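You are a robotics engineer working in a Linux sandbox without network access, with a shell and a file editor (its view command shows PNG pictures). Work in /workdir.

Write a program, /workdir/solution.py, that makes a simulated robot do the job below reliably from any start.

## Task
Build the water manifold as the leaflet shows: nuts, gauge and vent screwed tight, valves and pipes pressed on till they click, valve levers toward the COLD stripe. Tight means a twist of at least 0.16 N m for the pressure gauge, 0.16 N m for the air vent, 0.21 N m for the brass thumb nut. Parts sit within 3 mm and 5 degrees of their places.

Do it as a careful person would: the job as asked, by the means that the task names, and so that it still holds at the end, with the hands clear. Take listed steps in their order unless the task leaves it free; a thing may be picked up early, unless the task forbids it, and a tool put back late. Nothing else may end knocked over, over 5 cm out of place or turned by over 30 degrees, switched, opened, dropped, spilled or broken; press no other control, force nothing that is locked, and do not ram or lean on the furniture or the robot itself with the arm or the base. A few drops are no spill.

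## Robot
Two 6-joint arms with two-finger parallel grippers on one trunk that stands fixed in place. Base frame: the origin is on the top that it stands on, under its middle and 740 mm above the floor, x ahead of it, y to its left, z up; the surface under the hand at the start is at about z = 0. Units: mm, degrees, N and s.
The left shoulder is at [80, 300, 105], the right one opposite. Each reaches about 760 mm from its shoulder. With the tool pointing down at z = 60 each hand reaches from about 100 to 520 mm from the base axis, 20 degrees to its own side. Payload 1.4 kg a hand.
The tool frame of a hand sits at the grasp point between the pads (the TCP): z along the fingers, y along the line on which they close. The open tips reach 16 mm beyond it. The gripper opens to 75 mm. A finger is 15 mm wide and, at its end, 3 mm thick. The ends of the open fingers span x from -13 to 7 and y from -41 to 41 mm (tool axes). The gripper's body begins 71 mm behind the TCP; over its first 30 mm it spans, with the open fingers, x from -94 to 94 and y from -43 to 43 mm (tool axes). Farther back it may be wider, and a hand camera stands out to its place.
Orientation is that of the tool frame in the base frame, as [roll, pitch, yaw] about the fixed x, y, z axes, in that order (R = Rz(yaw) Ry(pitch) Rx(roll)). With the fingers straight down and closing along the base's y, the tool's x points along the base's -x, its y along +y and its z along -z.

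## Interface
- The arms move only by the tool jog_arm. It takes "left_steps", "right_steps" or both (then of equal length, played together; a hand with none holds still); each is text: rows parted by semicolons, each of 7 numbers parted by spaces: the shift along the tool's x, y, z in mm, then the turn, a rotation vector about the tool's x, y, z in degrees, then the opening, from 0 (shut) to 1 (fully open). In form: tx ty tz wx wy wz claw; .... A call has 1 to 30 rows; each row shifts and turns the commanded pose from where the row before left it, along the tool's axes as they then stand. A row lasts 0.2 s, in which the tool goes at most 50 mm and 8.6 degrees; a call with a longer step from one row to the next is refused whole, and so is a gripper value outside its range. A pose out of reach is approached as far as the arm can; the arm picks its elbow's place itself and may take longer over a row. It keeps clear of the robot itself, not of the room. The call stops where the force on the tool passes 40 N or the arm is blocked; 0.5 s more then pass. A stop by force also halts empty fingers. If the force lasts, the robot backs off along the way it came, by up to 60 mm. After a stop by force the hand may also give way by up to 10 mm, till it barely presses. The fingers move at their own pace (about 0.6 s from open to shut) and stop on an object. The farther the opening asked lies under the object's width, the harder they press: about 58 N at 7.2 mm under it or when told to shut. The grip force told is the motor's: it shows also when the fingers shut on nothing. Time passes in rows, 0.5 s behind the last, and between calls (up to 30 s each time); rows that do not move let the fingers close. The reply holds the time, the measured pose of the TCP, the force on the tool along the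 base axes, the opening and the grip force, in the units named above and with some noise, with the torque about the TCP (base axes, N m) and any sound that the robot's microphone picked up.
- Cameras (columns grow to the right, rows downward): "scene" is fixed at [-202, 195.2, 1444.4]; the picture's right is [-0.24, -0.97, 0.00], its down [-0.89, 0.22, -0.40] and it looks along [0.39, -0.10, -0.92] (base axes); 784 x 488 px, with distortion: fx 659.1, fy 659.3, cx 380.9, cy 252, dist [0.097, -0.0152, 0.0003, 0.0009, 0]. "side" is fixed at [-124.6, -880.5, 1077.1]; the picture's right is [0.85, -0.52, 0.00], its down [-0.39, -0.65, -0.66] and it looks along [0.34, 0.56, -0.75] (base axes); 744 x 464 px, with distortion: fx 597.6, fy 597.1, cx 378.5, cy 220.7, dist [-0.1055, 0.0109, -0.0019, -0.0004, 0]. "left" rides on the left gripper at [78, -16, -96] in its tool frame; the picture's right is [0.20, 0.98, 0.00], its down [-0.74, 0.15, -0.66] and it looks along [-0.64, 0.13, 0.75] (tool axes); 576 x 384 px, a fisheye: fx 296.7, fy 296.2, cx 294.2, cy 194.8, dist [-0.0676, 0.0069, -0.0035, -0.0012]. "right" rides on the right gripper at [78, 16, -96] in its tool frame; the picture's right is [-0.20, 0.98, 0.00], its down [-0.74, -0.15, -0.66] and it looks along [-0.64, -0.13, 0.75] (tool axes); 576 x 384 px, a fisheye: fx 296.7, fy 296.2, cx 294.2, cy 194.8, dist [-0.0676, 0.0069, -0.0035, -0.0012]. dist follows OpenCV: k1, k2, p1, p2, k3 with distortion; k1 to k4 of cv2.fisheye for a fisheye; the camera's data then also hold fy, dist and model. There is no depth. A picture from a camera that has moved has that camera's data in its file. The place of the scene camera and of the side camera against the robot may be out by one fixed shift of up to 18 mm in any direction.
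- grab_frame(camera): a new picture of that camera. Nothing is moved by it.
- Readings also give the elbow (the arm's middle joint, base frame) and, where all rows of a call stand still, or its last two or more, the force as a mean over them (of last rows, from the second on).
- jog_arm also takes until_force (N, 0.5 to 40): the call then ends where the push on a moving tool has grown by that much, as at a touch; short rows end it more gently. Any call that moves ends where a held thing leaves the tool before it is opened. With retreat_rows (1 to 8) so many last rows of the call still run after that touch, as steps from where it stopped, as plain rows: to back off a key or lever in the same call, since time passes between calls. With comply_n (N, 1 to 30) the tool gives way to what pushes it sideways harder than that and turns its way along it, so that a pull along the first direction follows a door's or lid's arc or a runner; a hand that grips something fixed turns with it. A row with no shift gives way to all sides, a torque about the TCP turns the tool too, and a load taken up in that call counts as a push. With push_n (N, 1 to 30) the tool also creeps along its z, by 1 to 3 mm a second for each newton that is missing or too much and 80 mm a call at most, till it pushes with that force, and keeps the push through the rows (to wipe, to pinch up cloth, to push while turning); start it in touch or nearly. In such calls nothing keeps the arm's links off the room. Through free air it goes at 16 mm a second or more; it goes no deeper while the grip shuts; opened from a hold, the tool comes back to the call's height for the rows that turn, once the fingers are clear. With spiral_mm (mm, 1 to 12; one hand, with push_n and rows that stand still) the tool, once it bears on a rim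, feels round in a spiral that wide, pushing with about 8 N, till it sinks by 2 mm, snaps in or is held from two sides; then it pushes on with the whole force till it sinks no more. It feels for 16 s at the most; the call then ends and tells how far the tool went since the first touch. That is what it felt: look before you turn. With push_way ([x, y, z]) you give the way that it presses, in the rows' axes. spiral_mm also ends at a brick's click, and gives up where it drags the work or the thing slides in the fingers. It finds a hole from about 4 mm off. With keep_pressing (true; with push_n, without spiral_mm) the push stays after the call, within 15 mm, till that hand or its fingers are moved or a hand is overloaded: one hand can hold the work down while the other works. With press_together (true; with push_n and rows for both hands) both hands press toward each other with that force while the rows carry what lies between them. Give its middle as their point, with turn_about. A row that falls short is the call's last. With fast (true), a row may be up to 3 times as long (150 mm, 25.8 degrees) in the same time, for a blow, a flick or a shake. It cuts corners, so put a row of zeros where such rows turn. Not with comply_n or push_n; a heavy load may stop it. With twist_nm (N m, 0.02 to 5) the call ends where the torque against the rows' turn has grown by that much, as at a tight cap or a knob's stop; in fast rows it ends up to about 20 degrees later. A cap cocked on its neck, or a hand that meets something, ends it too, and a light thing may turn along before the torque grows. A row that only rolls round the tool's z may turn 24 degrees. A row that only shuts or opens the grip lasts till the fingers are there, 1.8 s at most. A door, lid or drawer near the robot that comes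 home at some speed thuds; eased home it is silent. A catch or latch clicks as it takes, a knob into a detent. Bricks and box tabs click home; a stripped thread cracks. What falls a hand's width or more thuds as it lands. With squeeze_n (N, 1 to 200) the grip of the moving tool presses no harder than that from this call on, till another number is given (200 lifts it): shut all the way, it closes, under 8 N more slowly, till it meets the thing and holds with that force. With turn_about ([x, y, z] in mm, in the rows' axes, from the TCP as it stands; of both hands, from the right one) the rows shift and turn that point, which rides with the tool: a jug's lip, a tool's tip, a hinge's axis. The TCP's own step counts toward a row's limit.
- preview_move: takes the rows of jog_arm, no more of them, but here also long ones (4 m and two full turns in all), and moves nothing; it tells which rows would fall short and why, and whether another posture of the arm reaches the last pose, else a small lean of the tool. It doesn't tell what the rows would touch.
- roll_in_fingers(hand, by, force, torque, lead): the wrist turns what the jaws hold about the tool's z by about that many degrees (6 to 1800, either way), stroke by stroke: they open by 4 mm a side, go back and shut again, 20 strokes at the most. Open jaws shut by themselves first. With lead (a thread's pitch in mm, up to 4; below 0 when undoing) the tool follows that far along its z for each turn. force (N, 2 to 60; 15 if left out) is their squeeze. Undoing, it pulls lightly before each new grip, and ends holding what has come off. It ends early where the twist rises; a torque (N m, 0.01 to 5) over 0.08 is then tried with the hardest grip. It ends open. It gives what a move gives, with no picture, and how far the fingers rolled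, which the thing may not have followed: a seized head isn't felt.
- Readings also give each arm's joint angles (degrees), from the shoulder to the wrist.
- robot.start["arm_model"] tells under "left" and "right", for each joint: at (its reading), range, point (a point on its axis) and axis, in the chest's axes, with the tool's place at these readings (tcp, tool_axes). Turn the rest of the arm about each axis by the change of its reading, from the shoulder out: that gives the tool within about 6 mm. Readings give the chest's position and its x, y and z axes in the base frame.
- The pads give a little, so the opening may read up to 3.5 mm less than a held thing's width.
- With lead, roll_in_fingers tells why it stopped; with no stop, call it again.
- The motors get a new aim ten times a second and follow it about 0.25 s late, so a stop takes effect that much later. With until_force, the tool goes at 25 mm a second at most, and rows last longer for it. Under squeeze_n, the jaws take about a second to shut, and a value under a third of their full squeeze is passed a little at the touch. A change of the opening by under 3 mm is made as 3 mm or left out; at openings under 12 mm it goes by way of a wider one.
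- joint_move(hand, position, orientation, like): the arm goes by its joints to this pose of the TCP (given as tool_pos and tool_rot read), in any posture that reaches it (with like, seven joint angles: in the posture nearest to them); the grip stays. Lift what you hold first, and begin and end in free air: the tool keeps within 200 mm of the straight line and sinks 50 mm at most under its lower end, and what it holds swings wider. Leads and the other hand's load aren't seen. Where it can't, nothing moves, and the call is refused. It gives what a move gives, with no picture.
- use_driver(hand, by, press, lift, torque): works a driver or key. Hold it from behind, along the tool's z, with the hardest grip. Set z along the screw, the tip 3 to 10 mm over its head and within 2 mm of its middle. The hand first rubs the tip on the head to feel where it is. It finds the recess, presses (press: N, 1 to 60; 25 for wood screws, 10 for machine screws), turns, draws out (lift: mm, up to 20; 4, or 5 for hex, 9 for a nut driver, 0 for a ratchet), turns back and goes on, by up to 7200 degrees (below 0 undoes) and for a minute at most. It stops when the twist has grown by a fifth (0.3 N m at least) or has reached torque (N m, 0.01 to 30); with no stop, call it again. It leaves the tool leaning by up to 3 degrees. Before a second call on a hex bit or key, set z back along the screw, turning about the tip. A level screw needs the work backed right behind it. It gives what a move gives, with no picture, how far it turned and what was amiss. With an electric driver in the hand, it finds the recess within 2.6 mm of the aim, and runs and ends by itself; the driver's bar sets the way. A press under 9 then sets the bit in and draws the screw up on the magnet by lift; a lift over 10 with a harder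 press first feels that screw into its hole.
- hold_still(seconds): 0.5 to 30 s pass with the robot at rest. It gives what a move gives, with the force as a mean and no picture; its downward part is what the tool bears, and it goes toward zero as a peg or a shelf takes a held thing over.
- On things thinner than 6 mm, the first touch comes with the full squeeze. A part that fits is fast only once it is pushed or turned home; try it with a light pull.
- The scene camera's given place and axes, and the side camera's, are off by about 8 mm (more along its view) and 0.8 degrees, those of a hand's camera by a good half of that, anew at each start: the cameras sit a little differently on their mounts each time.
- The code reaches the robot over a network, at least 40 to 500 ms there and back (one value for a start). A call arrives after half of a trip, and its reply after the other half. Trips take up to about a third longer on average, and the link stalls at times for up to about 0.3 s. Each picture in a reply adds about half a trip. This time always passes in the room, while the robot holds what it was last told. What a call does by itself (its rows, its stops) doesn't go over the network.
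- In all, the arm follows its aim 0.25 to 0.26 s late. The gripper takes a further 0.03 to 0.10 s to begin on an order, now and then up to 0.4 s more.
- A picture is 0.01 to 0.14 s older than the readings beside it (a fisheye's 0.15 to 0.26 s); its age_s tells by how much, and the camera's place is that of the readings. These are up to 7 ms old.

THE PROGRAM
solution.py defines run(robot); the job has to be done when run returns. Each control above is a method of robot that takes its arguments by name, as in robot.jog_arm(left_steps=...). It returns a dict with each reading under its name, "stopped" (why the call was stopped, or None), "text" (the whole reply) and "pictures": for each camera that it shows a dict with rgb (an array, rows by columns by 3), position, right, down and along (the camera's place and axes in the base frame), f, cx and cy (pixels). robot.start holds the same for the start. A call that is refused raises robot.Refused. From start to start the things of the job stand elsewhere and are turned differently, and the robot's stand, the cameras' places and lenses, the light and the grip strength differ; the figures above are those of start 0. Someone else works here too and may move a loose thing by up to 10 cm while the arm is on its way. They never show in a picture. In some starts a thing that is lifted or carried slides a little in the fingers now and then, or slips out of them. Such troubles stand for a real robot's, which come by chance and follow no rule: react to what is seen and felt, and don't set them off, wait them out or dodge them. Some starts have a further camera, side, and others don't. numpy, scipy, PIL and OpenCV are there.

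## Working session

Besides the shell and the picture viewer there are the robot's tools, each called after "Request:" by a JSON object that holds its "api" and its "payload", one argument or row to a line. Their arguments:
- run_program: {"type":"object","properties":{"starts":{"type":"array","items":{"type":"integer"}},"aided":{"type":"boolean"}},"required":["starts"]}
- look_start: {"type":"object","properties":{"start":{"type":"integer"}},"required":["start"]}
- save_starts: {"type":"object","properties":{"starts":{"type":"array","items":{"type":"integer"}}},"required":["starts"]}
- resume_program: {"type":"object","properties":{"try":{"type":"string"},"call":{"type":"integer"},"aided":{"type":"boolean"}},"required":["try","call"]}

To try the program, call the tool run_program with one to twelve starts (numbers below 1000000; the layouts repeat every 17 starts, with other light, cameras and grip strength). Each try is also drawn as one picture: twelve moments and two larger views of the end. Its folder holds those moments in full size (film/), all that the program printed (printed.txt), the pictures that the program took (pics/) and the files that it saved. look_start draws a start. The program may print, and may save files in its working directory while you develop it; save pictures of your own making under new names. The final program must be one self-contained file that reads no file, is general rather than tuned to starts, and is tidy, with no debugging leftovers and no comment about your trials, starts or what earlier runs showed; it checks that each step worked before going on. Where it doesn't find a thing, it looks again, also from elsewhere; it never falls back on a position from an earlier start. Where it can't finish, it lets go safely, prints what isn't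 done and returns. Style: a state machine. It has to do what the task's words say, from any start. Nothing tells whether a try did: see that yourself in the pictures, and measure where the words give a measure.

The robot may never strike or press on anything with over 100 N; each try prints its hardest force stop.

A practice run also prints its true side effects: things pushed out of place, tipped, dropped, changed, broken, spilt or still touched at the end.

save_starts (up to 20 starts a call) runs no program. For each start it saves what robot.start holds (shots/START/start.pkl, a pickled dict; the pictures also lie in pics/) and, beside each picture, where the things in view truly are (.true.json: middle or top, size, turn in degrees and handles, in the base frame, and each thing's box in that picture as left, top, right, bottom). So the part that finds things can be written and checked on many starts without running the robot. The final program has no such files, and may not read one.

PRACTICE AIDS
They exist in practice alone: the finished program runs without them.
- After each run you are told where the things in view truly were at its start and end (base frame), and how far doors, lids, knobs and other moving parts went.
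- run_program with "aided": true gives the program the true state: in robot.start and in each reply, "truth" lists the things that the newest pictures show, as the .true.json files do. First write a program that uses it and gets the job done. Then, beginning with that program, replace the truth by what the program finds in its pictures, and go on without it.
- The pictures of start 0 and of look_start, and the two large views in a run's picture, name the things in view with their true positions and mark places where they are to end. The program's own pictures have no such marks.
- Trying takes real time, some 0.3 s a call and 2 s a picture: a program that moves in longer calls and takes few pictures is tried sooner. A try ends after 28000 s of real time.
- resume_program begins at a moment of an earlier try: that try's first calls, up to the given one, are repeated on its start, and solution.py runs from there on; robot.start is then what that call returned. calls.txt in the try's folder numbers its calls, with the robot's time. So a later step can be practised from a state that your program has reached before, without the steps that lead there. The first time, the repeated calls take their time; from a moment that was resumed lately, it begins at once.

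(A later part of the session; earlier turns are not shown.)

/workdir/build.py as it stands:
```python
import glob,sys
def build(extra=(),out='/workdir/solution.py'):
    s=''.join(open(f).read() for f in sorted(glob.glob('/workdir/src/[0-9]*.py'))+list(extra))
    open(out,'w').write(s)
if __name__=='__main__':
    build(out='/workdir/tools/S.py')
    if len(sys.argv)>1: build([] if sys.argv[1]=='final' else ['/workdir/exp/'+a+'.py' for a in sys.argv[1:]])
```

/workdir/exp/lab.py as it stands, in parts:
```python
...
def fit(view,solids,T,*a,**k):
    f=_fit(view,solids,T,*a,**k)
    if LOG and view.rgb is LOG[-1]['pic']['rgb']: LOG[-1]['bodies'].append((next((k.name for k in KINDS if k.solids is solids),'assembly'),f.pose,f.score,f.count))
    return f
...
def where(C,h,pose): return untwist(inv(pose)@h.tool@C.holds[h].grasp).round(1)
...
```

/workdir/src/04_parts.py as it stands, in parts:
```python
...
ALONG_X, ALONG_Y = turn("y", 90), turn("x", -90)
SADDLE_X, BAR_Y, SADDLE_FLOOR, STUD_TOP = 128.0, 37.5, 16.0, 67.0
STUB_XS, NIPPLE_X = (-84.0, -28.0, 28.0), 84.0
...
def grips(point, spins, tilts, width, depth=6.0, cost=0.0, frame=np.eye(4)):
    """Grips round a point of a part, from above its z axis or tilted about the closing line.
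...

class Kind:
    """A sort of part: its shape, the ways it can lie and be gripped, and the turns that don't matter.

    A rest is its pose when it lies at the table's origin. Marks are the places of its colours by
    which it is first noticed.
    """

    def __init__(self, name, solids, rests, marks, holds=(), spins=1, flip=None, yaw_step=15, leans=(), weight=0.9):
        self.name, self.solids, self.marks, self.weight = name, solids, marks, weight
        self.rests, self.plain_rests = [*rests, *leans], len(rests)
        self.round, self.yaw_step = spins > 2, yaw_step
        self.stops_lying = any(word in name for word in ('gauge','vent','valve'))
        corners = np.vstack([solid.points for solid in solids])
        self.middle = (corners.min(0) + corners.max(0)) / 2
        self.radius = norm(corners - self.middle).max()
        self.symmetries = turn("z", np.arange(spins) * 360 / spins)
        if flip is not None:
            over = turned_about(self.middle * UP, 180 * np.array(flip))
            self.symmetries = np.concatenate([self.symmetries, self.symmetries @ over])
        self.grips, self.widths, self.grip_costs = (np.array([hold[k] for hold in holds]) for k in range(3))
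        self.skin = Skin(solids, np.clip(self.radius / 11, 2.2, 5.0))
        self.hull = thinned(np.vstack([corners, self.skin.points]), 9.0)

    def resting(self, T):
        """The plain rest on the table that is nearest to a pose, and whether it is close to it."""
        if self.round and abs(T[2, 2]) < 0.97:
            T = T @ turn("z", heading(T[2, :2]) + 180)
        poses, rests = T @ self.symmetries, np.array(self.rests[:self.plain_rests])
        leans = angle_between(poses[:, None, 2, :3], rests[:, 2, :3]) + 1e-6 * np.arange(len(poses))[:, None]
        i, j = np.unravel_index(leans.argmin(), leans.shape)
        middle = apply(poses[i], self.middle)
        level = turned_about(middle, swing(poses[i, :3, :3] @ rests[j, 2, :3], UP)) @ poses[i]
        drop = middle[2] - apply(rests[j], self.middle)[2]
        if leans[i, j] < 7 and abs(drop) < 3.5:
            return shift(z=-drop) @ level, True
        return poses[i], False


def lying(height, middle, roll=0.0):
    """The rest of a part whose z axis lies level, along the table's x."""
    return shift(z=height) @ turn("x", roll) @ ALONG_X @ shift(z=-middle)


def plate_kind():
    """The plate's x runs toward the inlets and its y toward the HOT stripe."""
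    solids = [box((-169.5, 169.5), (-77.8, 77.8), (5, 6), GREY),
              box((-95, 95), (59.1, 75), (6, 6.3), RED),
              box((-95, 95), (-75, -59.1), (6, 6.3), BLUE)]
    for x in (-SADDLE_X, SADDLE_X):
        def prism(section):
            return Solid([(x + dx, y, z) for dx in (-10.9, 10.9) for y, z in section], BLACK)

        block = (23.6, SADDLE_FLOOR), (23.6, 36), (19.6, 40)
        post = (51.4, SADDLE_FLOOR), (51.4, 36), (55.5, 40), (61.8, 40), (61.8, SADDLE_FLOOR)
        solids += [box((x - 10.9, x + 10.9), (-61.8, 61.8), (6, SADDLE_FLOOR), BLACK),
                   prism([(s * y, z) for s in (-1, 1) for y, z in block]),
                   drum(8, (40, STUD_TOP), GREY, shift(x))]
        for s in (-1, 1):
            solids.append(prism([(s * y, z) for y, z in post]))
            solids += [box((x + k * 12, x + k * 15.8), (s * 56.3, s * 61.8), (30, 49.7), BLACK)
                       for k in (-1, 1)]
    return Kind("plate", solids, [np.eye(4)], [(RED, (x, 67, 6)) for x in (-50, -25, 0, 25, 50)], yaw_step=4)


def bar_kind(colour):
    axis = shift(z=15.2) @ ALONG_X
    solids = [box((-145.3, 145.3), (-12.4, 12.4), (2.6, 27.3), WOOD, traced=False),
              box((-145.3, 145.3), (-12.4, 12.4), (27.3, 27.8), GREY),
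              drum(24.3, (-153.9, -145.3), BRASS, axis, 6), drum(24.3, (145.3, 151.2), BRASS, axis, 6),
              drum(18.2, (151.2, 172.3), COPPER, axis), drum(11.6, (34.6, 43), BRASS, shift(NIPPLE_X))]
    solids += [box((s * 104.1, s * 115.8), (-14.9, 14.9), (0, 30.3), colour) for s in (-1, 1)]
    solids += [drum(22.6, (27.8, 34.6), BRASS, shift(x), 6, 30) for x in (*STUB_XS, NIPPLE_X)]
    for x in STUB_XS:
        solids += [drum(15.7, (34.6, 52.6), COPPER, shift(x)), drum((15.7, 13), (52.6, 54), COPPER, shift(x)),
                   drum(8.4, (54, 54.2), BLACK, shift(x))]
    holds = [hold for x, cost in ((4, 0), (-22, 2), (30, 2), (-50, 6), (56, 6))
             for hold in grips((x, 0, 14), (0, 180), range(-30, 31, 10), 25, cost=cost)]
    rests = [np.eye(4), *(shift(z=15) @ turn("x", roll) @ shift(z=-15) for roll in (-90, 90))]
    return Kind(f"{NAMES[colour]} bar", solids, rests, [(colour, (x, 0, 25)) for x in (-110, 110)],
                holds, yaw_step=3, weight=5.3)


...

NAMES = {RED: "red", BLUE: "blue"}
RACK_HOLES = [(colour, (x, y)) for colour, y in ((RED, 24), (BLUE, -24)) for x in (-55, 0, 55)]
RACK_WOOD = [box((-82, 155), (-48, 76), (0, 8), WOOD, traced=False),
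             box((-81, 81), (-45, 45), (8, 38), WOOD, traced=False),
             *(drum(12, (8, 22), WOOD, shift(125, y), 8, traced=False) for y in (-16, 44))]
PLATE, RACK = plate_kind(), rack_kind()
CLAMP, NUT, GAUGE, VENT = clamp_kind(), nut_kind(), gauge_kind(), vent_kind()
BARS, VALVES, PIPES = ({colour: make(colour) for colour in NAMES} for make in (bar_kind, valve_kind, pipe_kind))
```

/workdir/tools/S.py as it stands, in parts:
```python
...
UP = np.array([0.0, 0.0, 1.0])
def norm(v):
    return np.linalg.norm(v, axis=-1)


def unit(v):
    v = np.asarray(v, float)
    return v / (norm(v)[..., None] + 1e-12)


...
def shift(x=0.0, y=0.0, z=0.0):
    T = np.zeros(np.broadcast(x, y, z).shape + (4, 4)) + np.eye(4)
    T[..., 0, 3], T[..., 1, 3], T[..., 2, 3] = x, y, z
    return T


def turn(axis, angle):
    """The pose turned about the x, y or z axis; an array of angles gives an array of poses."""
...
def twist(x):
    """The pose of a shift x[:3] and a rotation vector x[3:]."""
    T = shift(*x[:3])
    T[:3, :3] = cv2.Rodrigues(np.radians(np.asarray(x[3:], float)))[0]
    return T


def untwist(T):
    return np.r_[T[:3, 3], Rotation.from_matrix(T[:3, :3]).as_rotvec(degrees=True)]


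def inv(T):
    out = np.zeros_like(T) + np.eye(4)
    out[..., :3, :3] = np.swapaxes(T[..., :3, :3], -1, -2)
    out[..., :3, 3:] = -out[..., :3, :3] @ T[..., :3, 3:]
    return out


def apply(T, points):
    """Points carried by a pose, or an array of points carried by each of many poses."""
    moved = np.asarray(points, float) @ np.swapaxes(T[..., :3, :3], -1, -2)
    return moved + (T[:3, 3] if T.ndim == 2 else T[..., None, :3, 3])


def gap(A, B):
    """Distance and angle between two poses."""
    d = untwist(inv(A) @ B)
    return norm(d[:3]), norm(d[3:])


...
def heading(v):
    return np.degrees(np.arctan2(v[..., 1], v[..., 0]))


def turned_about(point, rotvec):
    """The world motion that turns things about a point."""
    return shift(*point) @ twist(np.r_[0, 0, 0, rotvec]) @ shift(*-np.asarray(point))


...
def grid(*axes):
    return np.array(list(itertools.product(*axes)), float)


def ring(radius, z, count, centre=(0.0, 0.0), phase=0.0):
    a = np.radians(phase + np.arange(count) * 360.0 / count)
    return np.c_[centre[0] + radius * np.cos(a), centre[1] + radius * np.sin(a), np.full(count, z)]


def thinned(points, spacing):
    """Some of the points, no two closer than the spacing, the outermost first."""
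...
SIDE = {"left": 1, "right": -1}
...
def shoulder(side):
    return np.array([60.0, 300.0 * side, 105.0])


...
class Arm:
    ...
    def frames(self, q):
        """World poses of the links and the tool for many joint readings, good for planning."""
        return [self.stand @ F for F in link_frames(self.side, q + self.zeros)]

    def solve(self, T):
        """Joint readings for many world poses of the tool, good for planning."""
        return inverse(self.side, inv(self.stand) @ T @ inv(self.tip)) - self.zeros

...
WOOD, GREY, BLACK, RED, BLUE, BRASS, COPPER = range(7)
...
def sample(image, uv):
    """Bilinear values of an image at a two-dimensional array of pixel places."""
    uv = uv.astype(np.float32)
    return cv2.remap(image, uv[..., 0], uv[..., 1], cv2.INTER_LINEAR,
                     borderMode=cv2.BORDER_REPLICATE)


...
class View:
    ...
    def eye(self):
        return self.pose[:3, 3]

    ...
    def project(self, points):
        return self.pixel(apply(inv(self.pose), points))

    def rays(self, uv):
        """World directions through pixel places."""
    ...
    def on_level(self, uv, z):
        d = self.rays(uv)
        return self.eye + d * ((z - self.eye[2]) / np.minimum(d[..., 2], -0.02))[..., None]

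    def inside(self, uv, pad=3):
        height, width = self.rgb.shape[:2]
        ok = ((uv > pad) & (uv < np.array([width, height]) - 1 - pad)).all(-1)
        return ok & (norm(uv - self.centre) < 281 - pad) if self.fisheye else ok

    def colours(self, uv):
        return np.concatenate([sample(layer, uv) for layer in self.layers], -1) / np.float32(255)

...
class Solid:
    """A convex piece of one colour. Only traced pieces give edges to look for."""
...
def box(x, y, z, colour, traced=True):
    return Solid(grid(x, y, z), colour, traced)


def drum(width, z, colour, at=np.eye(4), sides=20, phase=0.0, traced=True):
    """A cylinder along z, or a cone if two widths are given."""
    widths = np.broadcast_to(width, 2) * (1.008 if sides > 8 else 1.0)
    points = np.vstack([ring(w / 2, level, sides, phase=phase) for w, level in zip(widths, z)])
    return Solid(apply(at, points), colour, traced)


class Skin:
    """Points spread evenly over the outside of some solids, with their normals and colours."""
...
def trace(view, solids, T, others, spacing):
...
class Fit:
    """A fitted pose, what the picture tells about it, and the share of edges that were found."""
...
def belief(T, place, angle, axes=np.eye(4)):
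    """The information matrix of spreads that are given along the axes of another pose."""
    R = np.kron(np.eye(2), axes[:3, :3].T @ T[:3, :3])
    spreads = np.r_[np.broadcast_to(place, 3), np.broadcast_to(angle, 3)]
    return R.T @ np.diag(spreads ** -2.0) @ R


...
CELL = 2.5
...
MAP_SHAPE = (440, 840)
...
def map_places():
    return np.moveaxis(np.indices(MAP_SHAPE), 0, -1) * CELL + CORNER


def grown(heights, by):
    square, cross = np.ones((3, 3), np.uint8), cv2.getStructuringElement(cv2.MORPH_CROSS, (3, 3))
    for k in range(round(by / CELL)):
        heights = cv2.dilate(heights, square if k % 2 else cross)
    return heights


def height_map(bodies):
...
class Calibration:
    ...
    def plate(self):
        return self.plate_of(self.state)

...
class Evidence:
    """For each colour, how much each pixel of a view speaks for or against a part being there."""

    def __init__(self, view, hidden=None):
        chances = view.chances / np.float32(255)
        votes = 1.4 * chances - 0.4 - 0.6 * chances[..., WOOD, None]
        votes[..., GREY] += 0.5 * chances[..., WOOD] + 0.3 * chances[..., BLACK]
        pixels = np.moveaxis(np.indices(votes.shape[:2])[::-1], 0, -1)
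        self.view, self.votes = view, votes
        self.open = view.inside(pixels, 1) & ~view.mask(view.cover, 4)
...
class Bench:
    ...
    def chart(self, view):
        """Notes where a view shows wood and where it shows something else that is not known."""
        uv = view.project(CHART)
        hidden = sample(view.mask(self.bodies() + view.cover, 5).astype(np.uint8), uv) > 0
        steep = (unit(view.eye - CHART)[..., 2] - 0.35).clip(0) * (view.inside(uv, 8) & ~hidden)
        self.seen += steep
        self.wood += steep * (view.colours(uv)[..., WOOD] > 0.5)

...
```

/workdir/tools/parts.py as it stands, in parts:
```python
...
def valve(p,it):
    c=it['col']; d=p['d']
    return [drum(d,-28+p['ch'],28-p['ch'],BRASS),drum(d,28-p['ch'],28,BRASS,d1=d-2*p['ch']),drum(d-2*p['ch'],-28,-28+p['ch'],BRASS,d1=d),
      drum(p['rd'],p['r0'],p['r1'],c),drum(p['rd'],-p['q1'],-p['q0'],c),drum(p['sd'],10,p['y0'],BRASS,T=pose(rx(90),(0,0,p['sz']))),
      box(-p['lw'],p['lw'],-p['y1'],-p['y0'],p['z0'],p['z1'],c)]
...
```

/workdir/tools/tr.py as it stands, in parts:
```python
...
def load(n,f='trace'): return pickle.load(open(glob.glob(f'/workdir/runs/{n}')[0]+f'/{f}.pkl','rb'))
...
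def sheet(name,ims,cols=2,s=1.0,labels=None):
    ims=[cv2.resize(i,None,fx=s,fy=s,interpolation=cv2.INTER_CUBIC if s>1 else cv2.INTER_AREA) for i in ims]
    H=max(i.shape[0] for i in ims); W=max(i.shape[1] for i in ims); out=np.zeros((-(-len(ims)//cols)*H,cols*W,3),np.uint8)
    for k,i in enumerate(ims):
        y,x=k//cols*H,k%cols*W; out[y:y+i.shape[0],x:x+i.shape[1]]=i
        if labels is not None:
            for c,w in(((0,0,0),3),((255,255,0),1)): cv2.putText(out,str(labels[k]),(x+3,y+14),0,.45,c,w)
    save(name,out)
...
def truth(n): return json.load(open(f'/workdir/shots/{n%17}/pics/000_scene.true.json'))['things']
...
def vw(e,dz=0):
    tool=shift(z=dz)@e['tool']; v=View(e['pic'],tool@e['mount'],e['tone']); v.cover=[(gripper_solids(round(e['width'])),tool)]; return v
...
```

View /workdir/v/a.png

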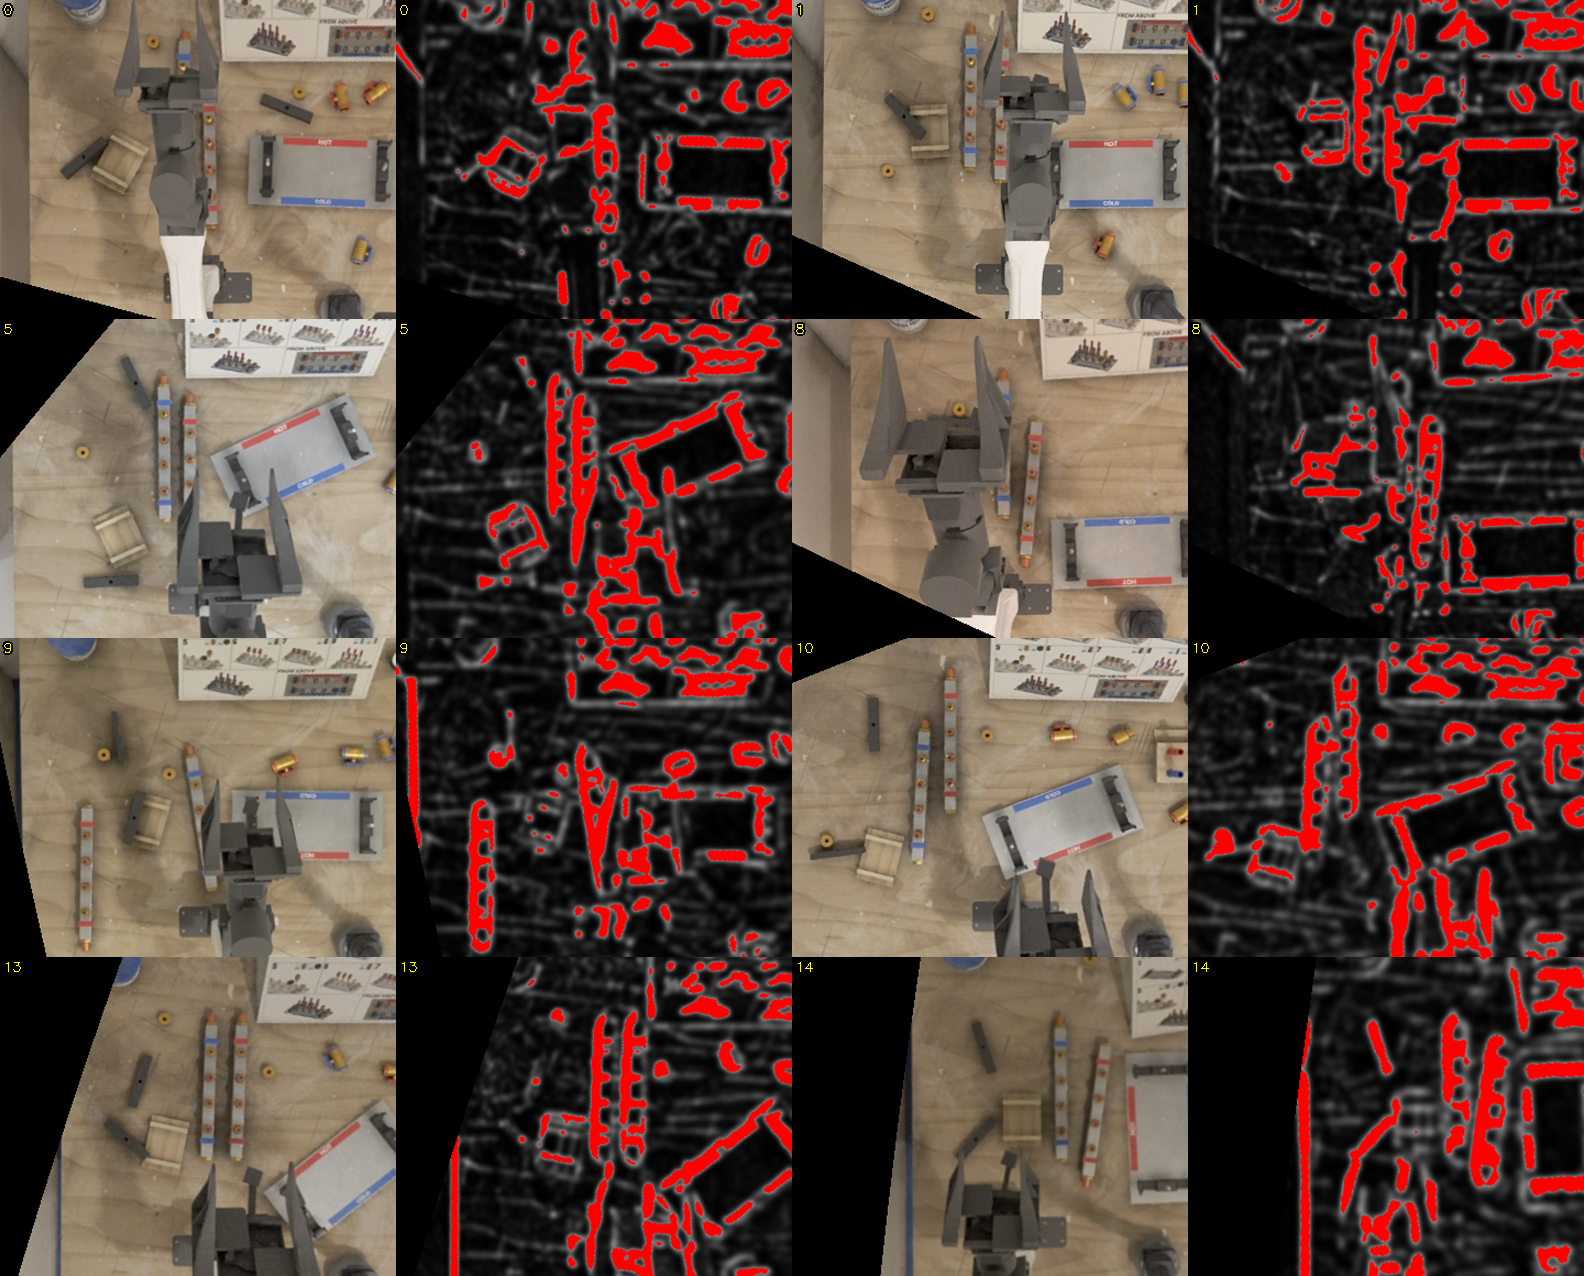

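```bash
cd /workdir
python - <<'E'
import re
p='/workdir/src/04_parts.py'; s=open(p).read()
a=s.index('class Kind:'); b=s.index('    def resting(self, T):')
s=s[:a]+'''class Kind:
    """A sort of part: its shape, the ways it can lie and be gripped, and the turns that don't matter.

    A rest is its pose when it lies at the table's origin, and a lean one in which it is propped up.
    Marks are the places of its colours by which it is first noticed. A stop is a pose in which it
    may be let go on the table, with the rest that it then comes to.
    """

    def __init__(self, name, solids, rests, marks, holds=(), spins=1, flip=None, yaw_step=15, leans=(),
                 stops=None, weight=0.9):
        self.name, self.solids, self.marks, self.weight = name, solids, marks, weight
        self.rests, self.plain_rests = [*rests, *leans], len(rests)
        self.stops = stops or [(rest, rest) for rest in rests[:2]]
        self.round, self.yaw_step = spins > 2, yaw_step
        corners = np.vstack([solid.points for solid in solids])
        self.middle = (corners.min(0) + corners.max(0)) / 2
        self.top, self.radius = corners[:, 2].max(), norm(corners - self.middle).max()
        self.symmetries = turn("z", np.arange(spins) * 360 / spins)
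        if flip is not None:
            over = turned_about(self.middle * UP, 180 * np.array(flip))
            self.symmetries = np.concatenate([self.symmetries, self.symmetries @ over])
        self.grips, self.widths, self.grip_costs = (np.array([hold[k] for hold in holds]) for k in range(3))
        self.skin = Skin(solids, np.clip(self.radius / 11, 2.2, 5.0))
        self.hull = thinned(np.vstack([corners, self.skin.points]), 9.0)

'''+s[b:]
s=s.replace('''def plate_kind():''','''def on_table(solids, T):
    """The pose raised or lowered until the solids just touch the table."""
    return shift(z=-min(apply(T, solid.points)[:, 2].min() for solid in solids)) @ T


def plate_kind():''')
a=s.index('    holds = [hold for x, cost in ((4, 0)'); b=s.index('NAMES = {RED')
s=s[:a]+'''    holds = [hold for x, cost in ((4, 0), (-22, 3), (30, 3), (-50, 10), (56, 10))
             for hold in grips((x, 0, 14), (0, 180), range(-30, 31, 10), 25, cost=cost)]
    holds += [hold for s in (-1, 1) for hold in grips((0, 3 * s, 15.2), (0, 180), (-20, 0, 20), 25, 12, 6,
                                                     turn("x", -90 * s))]
    rests = [on_table(solids, turn("x", roll)) for roll in (0, -90, 90)]
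    stops = [(on_table(solids, turn("x", roll)), rests[0]) for roll in (0, -32, 32)]
    return Kind(f"{NAMES[colour]} bar", solids, rests, [(colour, (x, 0, 25)) for x in (-110, 110)],
                holds, yaw_step=3, stops=stops, weight=5.3)


def clamp_kind():
    solids = [box((-10.95, 10.95), (-60.8, 60.8), (0, 11.7), BLACK)]
    places = ((0, 0), (-14, 4), (14, 4), (-30, 16), (30, 16))
    holds = [hold for y, cost in places for hold in grips((0, y, 2.5), (90,), range(-40, 41, 10), 22, None, cost)]
    holds += [hold for y, cost in places
              for hold in grips((-1, y, 5.85), (90, 270), (-30, -15, 0, 15, 30), 12, 16, cost, turn("y", -90))]
    rests = [np.eye(4), shift(z=11) @ ALONG_X @ shift(z=-6)]
    leans = [on_table(solids, turn("x", lean)) for lean in (-30, -14, 14, 30)]
    stops = [(rests[0], rests[0]), (on_table(solids, turn("y", 47)), shift(-4))]
    return Kind("clamp", solids, rests, [(BLACK, (0, 0, 6))], holds, 2, (0, 1, 0), 6, leans, stops)


def nut_kind():
    solids = [drum(27.2, (0.1, 13.9), BRASS), drum(7.5, (-0.1, 14.1), BLACK, traced=False)]
    holds = grips((0, 0, 3.5), (0,), (-40, -30, -20, -10, -5, 0, 5, 10, 20, 30, 40), 28, None)
    holds += grips((0, 0, 7), (0,), (-60, -55, 55, 60), 28, 10, 4)
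    return Kind("nut", solids, [np.eye(4), lying(14, 7)], [(BRASS, (0, 0, 7))], holds, 24, (0, 1, 0),
                stops=[(np.eye(4), np.eye(4))])


def gauge_kind():
    solids = [drum(21.5, (0, 14.6), BRASS), drum(39.2, (14.6, 34.6), BLACK), drum(36.3, (34.6, 34.8), GREY)]
    holds = grips((0, 0, 26), (0,), range(-60, 61, 5), 40, 8)
    holds += grips((0, 0, 24), (0,), [s * tilt for s in (-1, 1) for tilt in (75, 90, 120, 130, 140, 150)], 40, 8, 2)
    rests = [np.eye(4), lying(20, 24), shift(z=35) @ turn("y", 180)]
    return Kind("gauge", solids, rests, [(GREY, (0, 0, 35)), (BRASS, (0, 0, 7)), (BLACK, (0, 0, 24))], holds, 24,
                leans=[on_table(solids, turn("y", 58))])


def vent_kind():
    solids = [drum(20.8, (0, 15.2), BRASS), drum(29.4, (15.2, 43.6), BRASS),
              drum((29.4, 26.8), (43.6, 44.8), BRASS), drum(10.2, (44.8, 54.4), RED)]
    holds = grips((0, 0, 36), (0,), range(-60, 61, 5), 30, 7)
    holds += grips((0, 0, 30), (0,), [s * tilt for s in (-1, 1) for tilt in (75, 90, 105, 120, 135)], 30)
    leans = [shift(z=19) @ turn("y", lean) @ shift(z=-28) for lean in (70, 105)]
    return Kind("vent", solids, [np.eye(4), lying(15, 28)], [(BRASS, (0, 0, 26))], holds, 24, leans=leans)


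def valve_kind(colour):
    """A valve is the same at both ends; its lever lies toward its -y, where the camera is to see it."""
    solids = [drum(24.4, (0.7, 55.3), BRASS), drum(25.2, (2.4, 7.2), colour), drum(25.2, (48.8, 53.6), colour),
              drum(15, (0.6, 55.4), BLACK, traced=False), drum(9.7, (-19, -12), BRASS, shift(z=28) @ ALONG_Y, 12),
              Solid([(s * x, y, 28 + k * z) for s in (-1, 1) for k in (-1, 1) for y in (-24.2, -18.9)
                     for x, z in ((6, 13), (3.3, 15.7))], colour)]
    holds = [hold for spin, cost in ((90, 0), (70, 1), (110, 1))
             for hold in grips((0, 0, 44), (spin,), range(-30, 31, 10), 25, 4, cost)]
    holds += grips((0, -6.2, 36), (0, 180), range(-30, 31, 10), 37.5, cost=2)
    tilts = [s * tilt for s in (-1, 1) for tilt in (*range(30, 61, 5), 75, 90)]
    for roll in (-15, 15):
        holds += grips((0, 0, 36), (0, 180), tilts, 38.5, cost=2, frame=turn("z", roll) @ shift(y=-6.6))
        holds += grips((0, 0, 28), (90, 270), range(-45, 46, 15), 56, 12, 4, turn("z", roll) @ turn("y", -6 * roll))
    rests = [np.eye(4), lying(12.5, 28, 15)]
    return Kind(f"{NAMES[colour]} valve", solids, rests, [(BRASS, (0, 0, 28))], holds, 1, (0, 1, 0))


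@functools.cache
def rack_kind(holes):
    """The rack with pipes in these holes."""
    pipes = [drum(15.7, (38, 87), colour, shift(x, y)) for colour, x, y in holes]
    return Kind("rack", RACK_WOOD + pipes, [np.eye(4)], [(colour, (x, y, 65)) for colour, x, y in holes[:3]],
                yaw_step=5)


def pipe_kind(colour):
    holds = [hold for z in (48, 62) for hold in grips((0, 0, z), (0,), range(-60, 61, 10), 16, 4)]
    holds += grips((0, 0, 48), (0,), (-90, -75, -60, -50, 50, 60, 75, 90), 16, 9, 2)
    return Kind(f"{NAMES[colour]} pipe", [drum(15.7, (0.1, 79.9), colour)], [np.eye(4), lying(8, 40)],
                [(colour, (0, 0, 40))], holds, 24, (0, 1, 0), 10, weight=0.1)


'''+s[b:]
s=s.replace("RACK_HOLES = [(colour, (x, y)) for colour, y in ((RED, 24), (BLUE, -24)) for x in (-55, 0, 55)]","RACK_HOLES = tuple((colour, x, y) for colour, y in ((RED, 24), (BLUE, -24)) for x in (-55, 0, 55))")
s=s.replace("PLATE, RACK = plate_kind(), rack_kind()\nCLAMP, NUT, GAUGE, VENT = clamp_kind(), nut_kind(), gauge_kind(), vent_kind()","PLATE, CLAMP, NUT, GAUGE, VENT = plate_kind(), clamp_kind(), nut_kind(), gauge_kind(), vent_kind()")
s+="SMALL_KINDS = [CLAMP, NUT, GAUGE, VENT, *VALVES.values()]\n"
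open(p,'w').write(s)
E
cat > src/07_recognition.py <<'E'


# ------------------------------------------------------------------------------- recognition

def square(size):
    return np.ones((size, size), np.uint8)


class Evidence:
    """For each colour, how much each pixel of a view speaks for or against a part being there."""

    def __init__(self, view):
        chances = view.chances.copy()
        chances[..., BRASS] = cv2.morphologyEx(view.chances[..., BRASS], cv2.MORPH_CLOSE, square(5))
        chances[..., RED:BLUE + 1] = cv2.dilate(view.chances[..., RED:BLUE + 1], square(3))
        chances = chances / np.float32(255)
        self.view, self.wood = view, chances[..., WOOD]
        self.votes = 1.4 * chances - 0.4 - 0.6 * self.wood[..., None] * (1 - chances)
        self.votes[..., GREY] += 0.5 * self.wood + 0.3 * chances[..., BLACK]
        self.open = view.inside(np.moveaxis(np.indices(self.wood.shape)[::-1], 0, -1), 1)
        self.hide(~self.open | view.mask(view.cover, 4))

    def hide(self, mask):
        self.open &= ~mask
        self.votes[mask] = 0

    def explain(self, bodies):
        """Sets aside the colours of known bodies, but not those of what may lie on them."""
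        mask = self.view.mask(bodies, 2)
        self.open &= ~mask
        self.votes[mask] = self.votes[mask].clip(0)
        for colour in range(GREY, COPPER + 1):
            own = [([solid for solid in solids if solid.colour == colour], T) for solids, T in bodies]
            self.votes[self.view.mask(own, 3), colour] = 0

    def seeds(self, colour, reach):
        """Pixel places spread over the patches of one colour that lie on the table within reach."""
        patch = (self.votes[..., colour] > 0.2).astype(np.uint8)
        if colour in (BLACK, GREY):
            patch = cv2.morphologyEx(cv2.morphologyEx(patch, cv2.MORPH_CLOSE, square(3)), cv2.MORPH_OPEN, square(3))
        _, labels, stats, centres = cv2.connectedComponentsWithStats(patch)
        sizes = norm(self.view.on_level(centres, 15.0) - self.view.eye) / self.view.focal[0]
        found = []
        for k in np.flatnonzero(stats[1:, 4] * sizes[1:] ** 2 > (80 if colour in NAMES else 150)) + 1:
            pixels = np.argwhere(labels == k)[:, ::-1].astype(np.float32)
            count = int(len(pixels) * sizes[k] ** 2 / 900)
            found.append(centres[k])
            if 1 < count < 9:
                cv2.setRNGSeed(0)
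                found += list(cv2.kmeans(pixels, count, None, (3, 8, 1.0), 1, cv2.KMEANS_PP_CENTERS)[2])
        found = np.array(found, float).reshape(-1, 2)
        places = self.view.on_level(found, 15.0)
        return found[(self.view.rays(found)[:, 2] < -0.3) & (places[:, 0] > 20)
                     & (norm(places - self.view.eye) < reach)]

    def weigh(self, kind, poses, offsets=np.zeros((1, 2)), most=220):
        """For each pose and each shift in the picture: the area that speaks for it, shows, and faces us."""
        step = slice(None, None, max(1, len(kind.skin.points) // most))
        skin, view = kind.skin, self.view
        points = apply(poses, skin.points[step])
        facing = (skin.normals[step] @ np.swapaxes(poses[:, :3, :3], 1, 2) * unit(view.eye - points)).sum(-1)
        weights = np.maximum(facing, 0) * skin.areas[step] * step.step
        uv = (view.project(points)[:, None] + offsets[:, None] + 0.5).astype(np.int32)
        rows, columns = np.clip(uv[..., 1], 0, len(self.open) - 1), np.clip(uv[..., 0], 0, self.open.shape[1] - 1)
        votes = (self.votes[rows, columns, skin.colours[step]] * weights[:, None]).sum(-1)
        return votes, (self.open[rows, columns] * weights[:, None]).sum(-1), weights.sum(-1)

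    def guess(self, kind, seed, mark, rest):
        """The best pose of one rest that puts a mark near a seed, its votes, and their share of its area."""
        upright = abs(rest[2, 2]) > 0.99
        yaws = np.arange(0, 1 if kind.round and upright else 180 if kind is CLAMP else 360, kind.yaw_step)
        poses = turn("z", yaws) @ rest
        marks = apply(poses, [mark])[:, 0]
        place = self.view.on_level(seed, marks[0, 2])
        poses[:, :3, 3] += place - marks
        stride = 5.0 * self.view.focal[0] / norm(place - self.view.eye)
        for steps in ((-1, 0, 1), (-1.8, -1.2, -0.6, 0, 0.6, 1.2, 1.8)):
            offsets = grid(steps, steps) * stride
            votes, shown, whole = self.weigh(kind, poses, offsets)
            poses, (i, j) = poses[np.argsort(-votes.max(1))[:3]], np.unravel_index(votes.argmax(), votes.shape)
        moved = self.view.on_level(seed + offsets[j], place[2]) - place
        return shift(*moved) @ poses[0], votes[i, j], votes[i, j] / max(shown[i, j], 0.6 * whole[i])

    def on_wood(self, kind, T):
        """Whether a thing is ringed by the table, which the pictures on the leaflet are not."""
        around = self.view.project(ring(kind.radius + 12, 0, 36, apply(T, kind.middle)))
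        known = self.view.inside(around) & (sample(self.open.astype(np.uint8), around[None])[0] > 0)
        return known.sum() < 10 or sample(self.wood, around[None])[0, known].mean() > 0.3


class Sighting:
    """A part's fitted pose in a view, and how well the colours there bear it out."""

    def __init__(self, evidence, kind, found):
        self.kind, self.fit, self.pose = kind, found, found.pose
        self.centre = apply(found.pose, kind.middle)
        self.support, shown, whole = (float(x.flat[0]) for x in evidence.weigh(kind, found.pose[None], most=600))
        self.visible, self.share = shown / whole, self.support / max(shown, 0.5 * whole)
        nearness = min(1.0, (240 / norm(self.centre - evidence.view.eye)) ** 0.7)
        self.quality = found.score * np.clip(self.share / 0.55, 0, 1) * min(1.0, 0.3 + self.visible) * nearness

    @property
    def worth(self):
        return self.support * self.fit.score ** 2

    @property
    def clear(self):
        return self.share > 0.38 and self.fit.score > 0.45

    @property
    def sure(self):
        return self.share > 0.42 and self.fit.score > 0.6


def examine(evidence, kind, T, others=(), reaches=(10, 6, 3, 2)):
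    """Fits a loose part's outline from a rough pose."""
    height, lean = (5.0, 8.0) if kind in (CLAMP, VENT, GAUGE) else (2.5, 3.0)
    prior = belief(T, (25, 25, height), (lean, lean, 15))
    return Sighting(evidence, kind, fit(evidence.view, kind.solids, T, prior, others, reaches))


def recognise(evidence, kinds, others=(), reach=2500.0, reaches=(8, 5, 3, 2)):
    """All parts of these kinds that a view shows, the clearest first. They are hidden in the evidence."""
    tried, sightings = [], []
    for colour in sorted({colour for kind in kinds for colour, _ in kind.marks}):
        for seed in evidence.seeds(colour, reach):
            guesses = [(kind, *evidence.guess(kind, seed, mark, rest)) for kind in kinds
                       for c, mark in kind.marks if c == colour for rest in kind.rests]
            for kind, T, _, _ in sorted((g for g in guesses if g[3] > 0.25), key=lambda g: -g[2])[:3]:
                if not any(kind is other and max(gap(T, pose)) < 6 for other, pose in tried):
                    tried.append((kind, T))
                    sightings.append(examine(evidence, kind, T, others, reaches))
    found = []
    for sighting in sorted(sightings, key=lambda s: -s.worth):
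        sighting = Sighting(evidence, sighting.kind, sighting.fit)
        if sighting.clear and evidence.on_wood(sighting.kind, sighting.pose):
            found.append(sighting)
            evidence.hide(evidence.view.mask([(sighting.kind.solids, sighting.pose)], 2))
    return found
E
cat > src/08_bench.py <<'E'


# --------------------------------------------------------------------- what is on the table

CHART_STEP = 4
CHART = np.dstack([map_places()[::CHART_STEP, ::CHART_STEP], np.zeros(np.array(MAP_SHAPE) // CHART_STEP)])
OWN_SPACE = (CHART[..., 0] < 440) & (np.abs(CHART[..., 1]) < 390)
SHOULDER_RANGE = np.minimum(*(norm(CHART[..., :2] - shoulder(side)[:2]) for side in SIDE.values()))
WORKSPACE = (CHART[..., 0] > 20) & (SHOULDER_RANGE < 740) & (SHOULDER_RANGE > 80)
LOOK_NOISE = np.diag([0.8, 0.8, 0.8, 0.4, 0.4, 0.4]) ** 2


def merged(*estimates):
    """The pose and the information that several pairs of pose and information come to."""
    base = estimates[0][0]
    total = sum(information for _, information in estimates)
    pull = sum(information @ untwist(inv(base) @ T) for T, information in estimates)
    return base @ twist(np.linalg.solve(total + 1e-3 * np.eye(6), pull)), total


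def sight_value(eye, points):
    """How well parts at these points of the table can be made out from a camera's place."""
    distance = norm(points - eye)
    return np.clip((eye[..., 2] / distance - 0.45) / 0.3, 0, 1) * np.clip((620 - distance) / 220, 0, 1)


@dataclass(eq=False)
class Part:
    """A loose part, and what the looks since it last moved have told about its pose."""
    kind: Kind
    pose: np.ndarray
    quality: float = 0.0
    hole: tuple = None
    failures: int = 0
    information: np.ndarray = field(default_factory=lambda: np.zeros((6, 6)))

    @property
    def centre(self):
        return apply(self.pose, self.kind.middle)

    @property
    def body(self):
        return self.kind.solids, self.pose

    def move(self, pose, quality):
        self.pose, self.quality, self.information = pose, quality, np.zeros((6, 6))

    def turn_by(self, symmetry):
        """Describes the same place of the part in another of its equal frames."""
        R = np.kron(np.eye(2), symmetry[:3, :3])
        R[:3, 3:] = np.radians(np.cross(symmetry[:3, 3], symmetry[:3, :3].T).T)
        self.pose, self.information = self.pose @ symmetry, R.T @ self.information @ R

    def update(self, sighting):
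        kind, pose, told = self.kind, sighting.pose, sighting.fit.information
        estimates = [(pose, told @ np.linalg.inv(np.eye(6) + LOOK_NOISE @ told) + belief(pose, 30, 15))]
        distance, angle = gap(self.pose, pose)
        if distance < 7 and angle < 14:
            estimates.append((self.pose, 0.3 * self.information))
        else:
            self.quality = 0.0
        pose, self.information = merged(*estimates)
        rest, level = kind.resting(pose)
        if level:
            rest = rest @ max(kind.symmetries, key=lambda S: np.trace(inv(pose) @ rest @ S))
            pose = merged((pose, self.information), (rest, belief(rest, (1e3, 1e3, 1.5), (0.3, 0.3, 1e3))))[0]
        self.pose, self.quality = pose, max(self.quality, sighting.quality)

    def clashes_with(self, other):
        """Whether this part and another one, or a sighting, claim the same room."""
        if CLAMP in (self.kind, other.kind) and NUT in (self.kind, other.kind):
            return False
        mine = apply(self.pose, self.kind.middle + 0.6 * (self.kind.hull - self.kind.middle))
        theirs = apply(other.pose, other.kind.middle + 0.6 * (other.kind.hull - other.kind.middle))
        return norm(mine[:, None] - theirs).min() < 5


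@dataclass(frozen=True)
class Joint:
    """How a part goes onto its seat. Heights are those of its foot above the seat.

    Out of line it first touches at the height entry; within the radius play it slips on. Led to the
    height probe, it is felt to be on if it gets below the height caught.
    """
    way: str
    entry: float
    probe: float
    caught: float
    play: float
    torque: float = 0.0
    turns: float = 0.0


@dataclass(eq=False)
class Step:
    """One part of the leaflet. It is placed once the part is on its seat, and done once it is fast."""
    panel: int
    kind: Kind
    seat: np.ndarray
    joint: Joint
    carrier: "Step" = None
    placed: bool = False
    fast: bool = False
    done: bool = False
    failures: int = 0
    turned: float = 0.0


def leaflet():
    rows, ends = ((RED, BAR_Y), (BLUE, -BAR_Y)), (-SADDLE_X, SADDLE_X)
    bars = {colour: Step(2, BARS[colour], shift(0, y, 13.7), Joint("lay", 27, -1, 8, 3.0)) for colour, y in rows}
    clamps = [Step(3, CLAMP, shift(x, 0, 41.8), Joint("lay", 25, 11, 16.5, 1.3)) for x in ends]
    nuts = [Step(4, NUT, shift(x, 0, 53.8), Joint("screw", 13, 4, 8.2, 1.3, 0.21, 5.6)) for x in ends]
    nipple = Joint("screw", 8.5, 1, 6.0, 1.8, 0.16, 3.75)
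    fittings = [Step(5, kind, shift(NIPPLE_X, y, 48), nipple, bars[colour])
                for kind, (colour, y) in zip((VENT, GAUGE), rows)]
    valves = [Step(6 + (colour == BLUE), VALVES[colour], shift(x, y, 48), Joint("press", 19.5, 7, 13.5, 2.5),
                   bars[colour]) for colour, y in rows for x in STUB_XS]
    pipes = [Step(8, PIPES[valve.kind.solids[1].colour], shift(z=35) @ valve.seat, Joint("press", 21, 8, 13.5, 1.5),
                  valve) for valve in valves]
    return [*bars.values(), *clamps, *nuts, *fittings, *valves, *pipes]


class Chart:
    """Where the table has been seen to be bare, where it is blocked, and where a look may be worthwhile."""

    def __init__(self):
        self.seen, self.wood, self.ridges = np.zeros((3, *CHART.shape[:2]))
        self.stood_on = np.zeros(CHART.shape[:2], bool)
        self.interest = np.zeros(CHART.shape[:2])

    def note(self, view, bodies, weight=1.0):
        uv = view.project(CHART)
        shows = view.inside(uv, 8) & (sample(view.mask(bodies + view.cover, 5).astype(np.uint8), uv) == 0)
        trust = weight * shows * (unit(view.eye - CHART)[..., 2] - 0.35).clip(0)
        mm = view.focal[0] / max(view.eye[2], 250)
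        light = np.log(cv2.GaussianBlur(view.rgb[..., 1].astype(np.float32), (0, 0), 1.8 * mm) + 4)
        grooves = cv2.morphologyEx(light, cv2.MORPH_BLACKHAT, square(2 * round(7 * mm) + 1))
        self.seen += trust
        self.wood += trust * (view.colours(uv)[..., WOOD] > 0.5)
        self.ridges += trust * sample(cv2.GaussianBlur(np.minimum(grooves, 0.4), (0, 0), 5.5 * mm), uv)
        self.interest *= 1 - 0.9 * shows * sight_value(view.eye, CHART)

    def bare(self):
        return (self.wood > 0.6 * self.seen) & (self.ridges < 0.07 * self.seen)

    def blocked(self):
        """The leaflet, the walls and any other wide stretch that is not seen to be table."""
        other = (~OWN_SPACE & ~self.stood_on & (self.wood <= 0.6 * self.seen)).astype(np.uint8)
        return cv2.morphologyEx(cv2.morphologyEx(other, cv2.MORPH_CLOSE, square(3)), cv2.MORPH_OPEN, square(7)) > 0

    def walls(self):
        """Heights of what blocks the table. They rise away from the robot, as a leaning leaflet does."""
        blocked = self.blocked()
        total = np.cumsum(blocked, 0)
        run = total - np.maximum.accumulate(np.where(blocked, 0, total), 0)
        heights = np.where(blocked, 40 + 1.7 * run * CHART_STEP * CELL, 0)
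        return np.kron(heights, np.ones((CHART_STEP, CHART_STEP))).astype(np.float32)

    def wonder(self, place, radius):
        """Makes a look round a place worthwhile."""
        self.interest = np.maximum(self.interest, np.exp(-norm(CHART[..., :2] - place[:2]) / radius))


class Bench:
    """The plate with what has been built on it, the rack and the loose parts."""

    def __init__(self):
        self.plate, self.rack, self.loose, self.steps = None, None, [], leaflet()
        self.chart, self.mishaps = Chart(), []

    def assembly(self, without=None):
        """The plate with all that is on it, as bodies in the plate's frame."""
        return [(PLATE.solids, np.eye(4))] + [(step.kind.solids, step.seat) for step in self.steps
                                              if step.placed and step is not without]

    def built(self, without=None):
        return [] if self.plate is None else [(solids, self.plate @ T) for solids, T in self.assembly(without)]

    def bodies(self, without=None):
        rack = [] if self.rack is None else [(RACK_WOOD, self.rack)]
        return self.built(without) + rack + [part.body for part in self.loose if part is not without]

    def heights(self, without=None):
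        things = height_map(self.bodies(without))
        self.chart.stood_on |= grown(things, 20)[::CHART_STEP, ::CHART_STEP] > 0
        return np.maximum(things, self.chart.walls())

    def parts(self, kind):
        return [part for part in self.loose if part.kind is kind]

    def lacking(self, kind):
        """How many more parts of a kind are needed than are known."""
        return sum(step.kind is kind and not step.placed for step in self.steps) - len(self.parts(kind))

    def lose(self, part, place):
        if part in self.loose:
            self.loose.remove(part)
        self.chart.wonder(place, 110)

    def absorb(self, view, reach, held=None, lost=None):
        """Brings the known parts within reach of a view up to date, and adds new ones.

        A lost kind of part is also looked for on the plate. Returns the parts that were seen.
        """
        evidence = Evidence(view)
        if lost is None:
            evidence.hide(view.mask(self.built(), 3))
        else:
            evidence.explain(self.built())
        seen, doubted = self.find_rack(evidence, reach, held), {}
        for part in sorted(self.loose, key=lambda part: -part.kind.radius):
            if part is held or part.hole:
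                continue
            sighting = Sighting(evidence, part.kind, Fit(part.pose, None))
            if sighting.visible > 0.3 and norm(part.centre - view.eye) < reach + part.kind.radius:
                sighting = examine(evidence, part.kind, part.pose, self.bodies(without=part))
                if not sighting.sure:
                    doubted[part] = sighting
                    continue
                part.update(sighting)
                seen.append(part)
            evidence.hide(view.mask([part.body], 3))
        others = self.built() + [part.body for part in seen]
        bars = [kind for kind in BARS.values() if any(s.kind is kind and not s.placed for s in self.steps)]
        small = [kind for kind in SMALL_KINDS if any(s.kind is kind and not s.placed for s in self.steps)]
        pipes = [kind for kind in PIPES.values() if kind is lost or any(part.kind is kind for part in doubted)]
        for kinds in (bars, small + pipes):
            for sighting in recognise(evidence, kinds, others, reach):
                seen += self.admit(sighting, doubted, held)
        for part, sighting in doubted.items():
            if part in self.loose and part not in seen:
                if sighting.share < 0.15 and sighting.visible > 0.6:
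                    self.lose(part, part.centre)
                elif sighting.clear and sighting.quality > 0.6 * part.quality:
                    part.update(sighting)
                    seen.append(part)
        self.chart.note(view, self.bodies(without=held))
        return seen

    def admit(self, sighting, doubted, held):
        """Takes in a newly recognised part, unless one that has been seen better is in its place."""
        rivals = [part for part in self.loose if part is not held and part.clashes_with(sighting)]
        if any(part.quality * (part not in doubted or doubted[part].share > 0.15) > 1.2 * sighting.quality
               for part in rivals):
            return []
        part = next((part for part in rivals if part.kind is sighting.kind), Part(sighting.kind, sighting.pose))
        self.loose = [other for other in self.loose if other not in rivals] + [part]
        part.move(sighting.pose, 0.0)
        part.update(sighting)
        return [part]

    def find_rack(self, evidence, reach, held):
        """Places the rack by the pipes that are still in it, and returns these if they are seen."""
        racked = [part for part in self.loose if part.hole and part is not held]
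        holes = RACK_HOLES if self.rack is None else tuple(sorted(part.hole for part in racked))
        if not holes:
            return []
        kind, view, sighting = rack_kind(holes), evidence.view, None
        others = self.built() + [part.body for part in self.loose if not part.hole and part is not held]
        if self.rack is not None:
            sighting = Sighting(evidence, kind, Fit(self.rack, None))
            if sighting.visible < 0.4 or norm(self.rack[:3, 3] - view.eye) > reach + 80:
                evidence.hide(view.mask([part.body for part in racked], 4))
                return []
            prior = belief(self.rack, (15, 15, 2), (0.5, 0.5, 2))
            sighting = Sighting(evidence, kind, fit(view, kind.solids, self.rack, prior, others, (10, 6, 3, 2)))
        if sighting is None or sighting.share < 0.2:
            sighting = next(iter(recognise(evidence, [kind], others, reach + 80)), None)
        if sighting is None or not sighting.clear or (self.rack is None and sighting.visible < 0.9):
            return []
        if self.rack is None:
            racked = [Part(PIPES[hole[0]], sighting.pose, hole=hole) for hole in holes]
            self.loose += racked
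        self.rack = shift(*sighting.pose[:3, 3]) @ turn("z", heading(sighting.pose[:3, 0]))
        for part in racked:
            part.move(self.rack @ shift(*part.hole[1:], 8), sighting.quality)
        evidence.hide(view.mask([part.body for part in racked], 3))
        return racked
E
mkdir -p old; mv src/09_planning.py src/10_skills.py old/; cp exp/lab.py old/lab.py; python build.py
cat > tools/t14.py <<'E'
"perception benchmark on stored surveys"
from tr import *
import time,sys
def tpose(t,z=0): return shift(*t['centre'][:2],z)@turn('z',t['yaw'])
NM={'red bar':'red banded','blue bar':'blue banded','clamp':'clamp','nut':'nut','gauge':'gauge','vent':'vent','red valve':'red shut','blue valve':'blue shut','red pipe':'red pipe'}
def score(B,tr):
    left=[t for t in tr if 'backplate' not in t['name']]; out=[]
    for p in sorted(B.loose,key=lambda p:-p.quality):
        c=[t for t in left if NM.get(p.kind.name,'?') in t['name'] and norm(p.centre-t['centre'])<22]
        if c: left.remove(c[0]); out.append(f"{p.kind.name[:6]}:{norm(p.centre-c[0]['centre']):.0f}/{p.quality:.2f}")
        elif not p.hole: print('   FALSE',p.kind.name,p.centre.round(),round(p.quality,2))
    print('   ',' '.join(out)); print('   missing',[(t['name'][:10],t['centre'][:2]) for t in left])
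if __name__=='__main__':
  for n in map(int,sys.argv[1:]):
    L=load(f'010_start{n}','log'); B=Bench(); tr=truth(n); B.plate=tpose(tr[0]); ts=[]; ims=[]
    for e in L:
        if e['tag']!='survey': continue
        v=vw(e); t0=time.time(); seen=B.absorb(v,520); ts.append(round(time.time()-t0,1)); ims.append(over(v,[p.body for p in seen],1))
    print(n,ts); score(B,tr); sheet('a',ims,3)
E
cd tools; python t14.py 9 10 13 7 11
```

```text
9 [1.7, 1.3, 0.7, 0.7, 2.2, 0.2, 1.5, 1.2, 3.0, 1.7, 0.6, 3.2]
   FALSE clamp [  79. -307.    6.] 0.29
    nut:1/0.69 blue v:2/0.67 vent:4/0.60 red ba:2/0.59 clamp:1/0.58 red va:4/0.58 red va:1/0.56 nut:1/0.55 blue b:1/0.53 red pi:3/0.49 blue v:2/0.41 blue v:2/0.40 red va:4/0.34
   missing [('clamp bar', [475.0, 528.0]), ('pressure g', [634.0, -102.0])]
10 [2.8, 0.7, 0.5, 1.8, 0.8, 0.8, 1.9, 2.9, 0.4, 1.5, 0.5, 2.1]
   FALSE clamp [  94. -335.   20.] 0.32
   FALSE clamp [ 87. 330.   6.] 0.3
   FALSE nut [572. -98.  14.] 0.29
   FALSE clamp [  77. -284.    6.] 0.25
    nut:3/0.71 clamp:2/0.63 nut:1/0.60 blue v:2/0.59 red va:1/0.57 blue v:1/0.57 vent:3/0.55 clamp:4/0.55 red va:1/0.51 red va:5/0.49 blue b:2/0.49 red ba:1/0.41 red pi:5/0.40 blue v:1/0.39
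   missing [('pressure g', [561.0, -106.0])]
13 [2.4, 1.3, 2.1, 0.8, 0.9, 1.2, 2.0, 1.1, 2.5, 0.3, 1.2, 3.2]
   FALSE clamp [ 88. 339.  11.] 0.3
   FALSE clamp [  90. -324.   20.] 0.29
    clamp:1/0.64 nut:0/0.62 vent:2/0.62 red ba:1/0.60 nut:5/0.60 clamp:4/0.60 red va:1/0.55 blue v:2/0.55 red va:1/0.53 blue b:1/0.47 red va:2/0.44 red pi:10/0.38
   missing [('pressure g', [193.0, -268.0]), ('blue shuto', [213.0, -455.0]), ('blue shuto', [278.0, -219.0])]
7 [1.8, 1.4, 2.7, 1.5, 0.4, 0.6, 1.9, 1.9]
   FALSE nut [ 611. -376.   14.] 0.36
   FALSE nut [212. -39.   7.] 0.35
    clamp:2/0.72 blue v:1/0.63 nut:2/0.57 vent:1/0.52 nut:3/0.50 blue b:2/0.49 red pi:2/0.47 red ba:3/0.45 red va:5/0.39 red va:2/0.36
   missing [('clamp bar', [214.0, 274.0]), ('pressure g', [532.0, -364.0]), ('red shutof', [656.0, -555.0]), ('blue shuto', [203.0, -34.0]), ('blue shuto', [609.0, -365.0])]
11 [2.7, 0.7, 0.6, 1.3, 0.5, 0.5, 1.6, 3.1, 0.8]
   FALSE clamp [  86. -302.   21.] 0.31
    vent:6/0.56 red va:1/0.55 red va:1/0.54 blue v:1/0.54 red va:6/0.51 blue v:2/0.51 blue v:2/0.49 red pi:12/0.29 blue b:2/0.28
   missing [('red banded', [454.0, 351.0]), ('clamp bar', [292.0, 579.0]), ('clamp bar', [580.0, 515.0]), ('brass thum', [616.0, 480.0]), ('brass thum', [465.0, 548.0]), ('pressure g', [496.0, -66.0])]
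```

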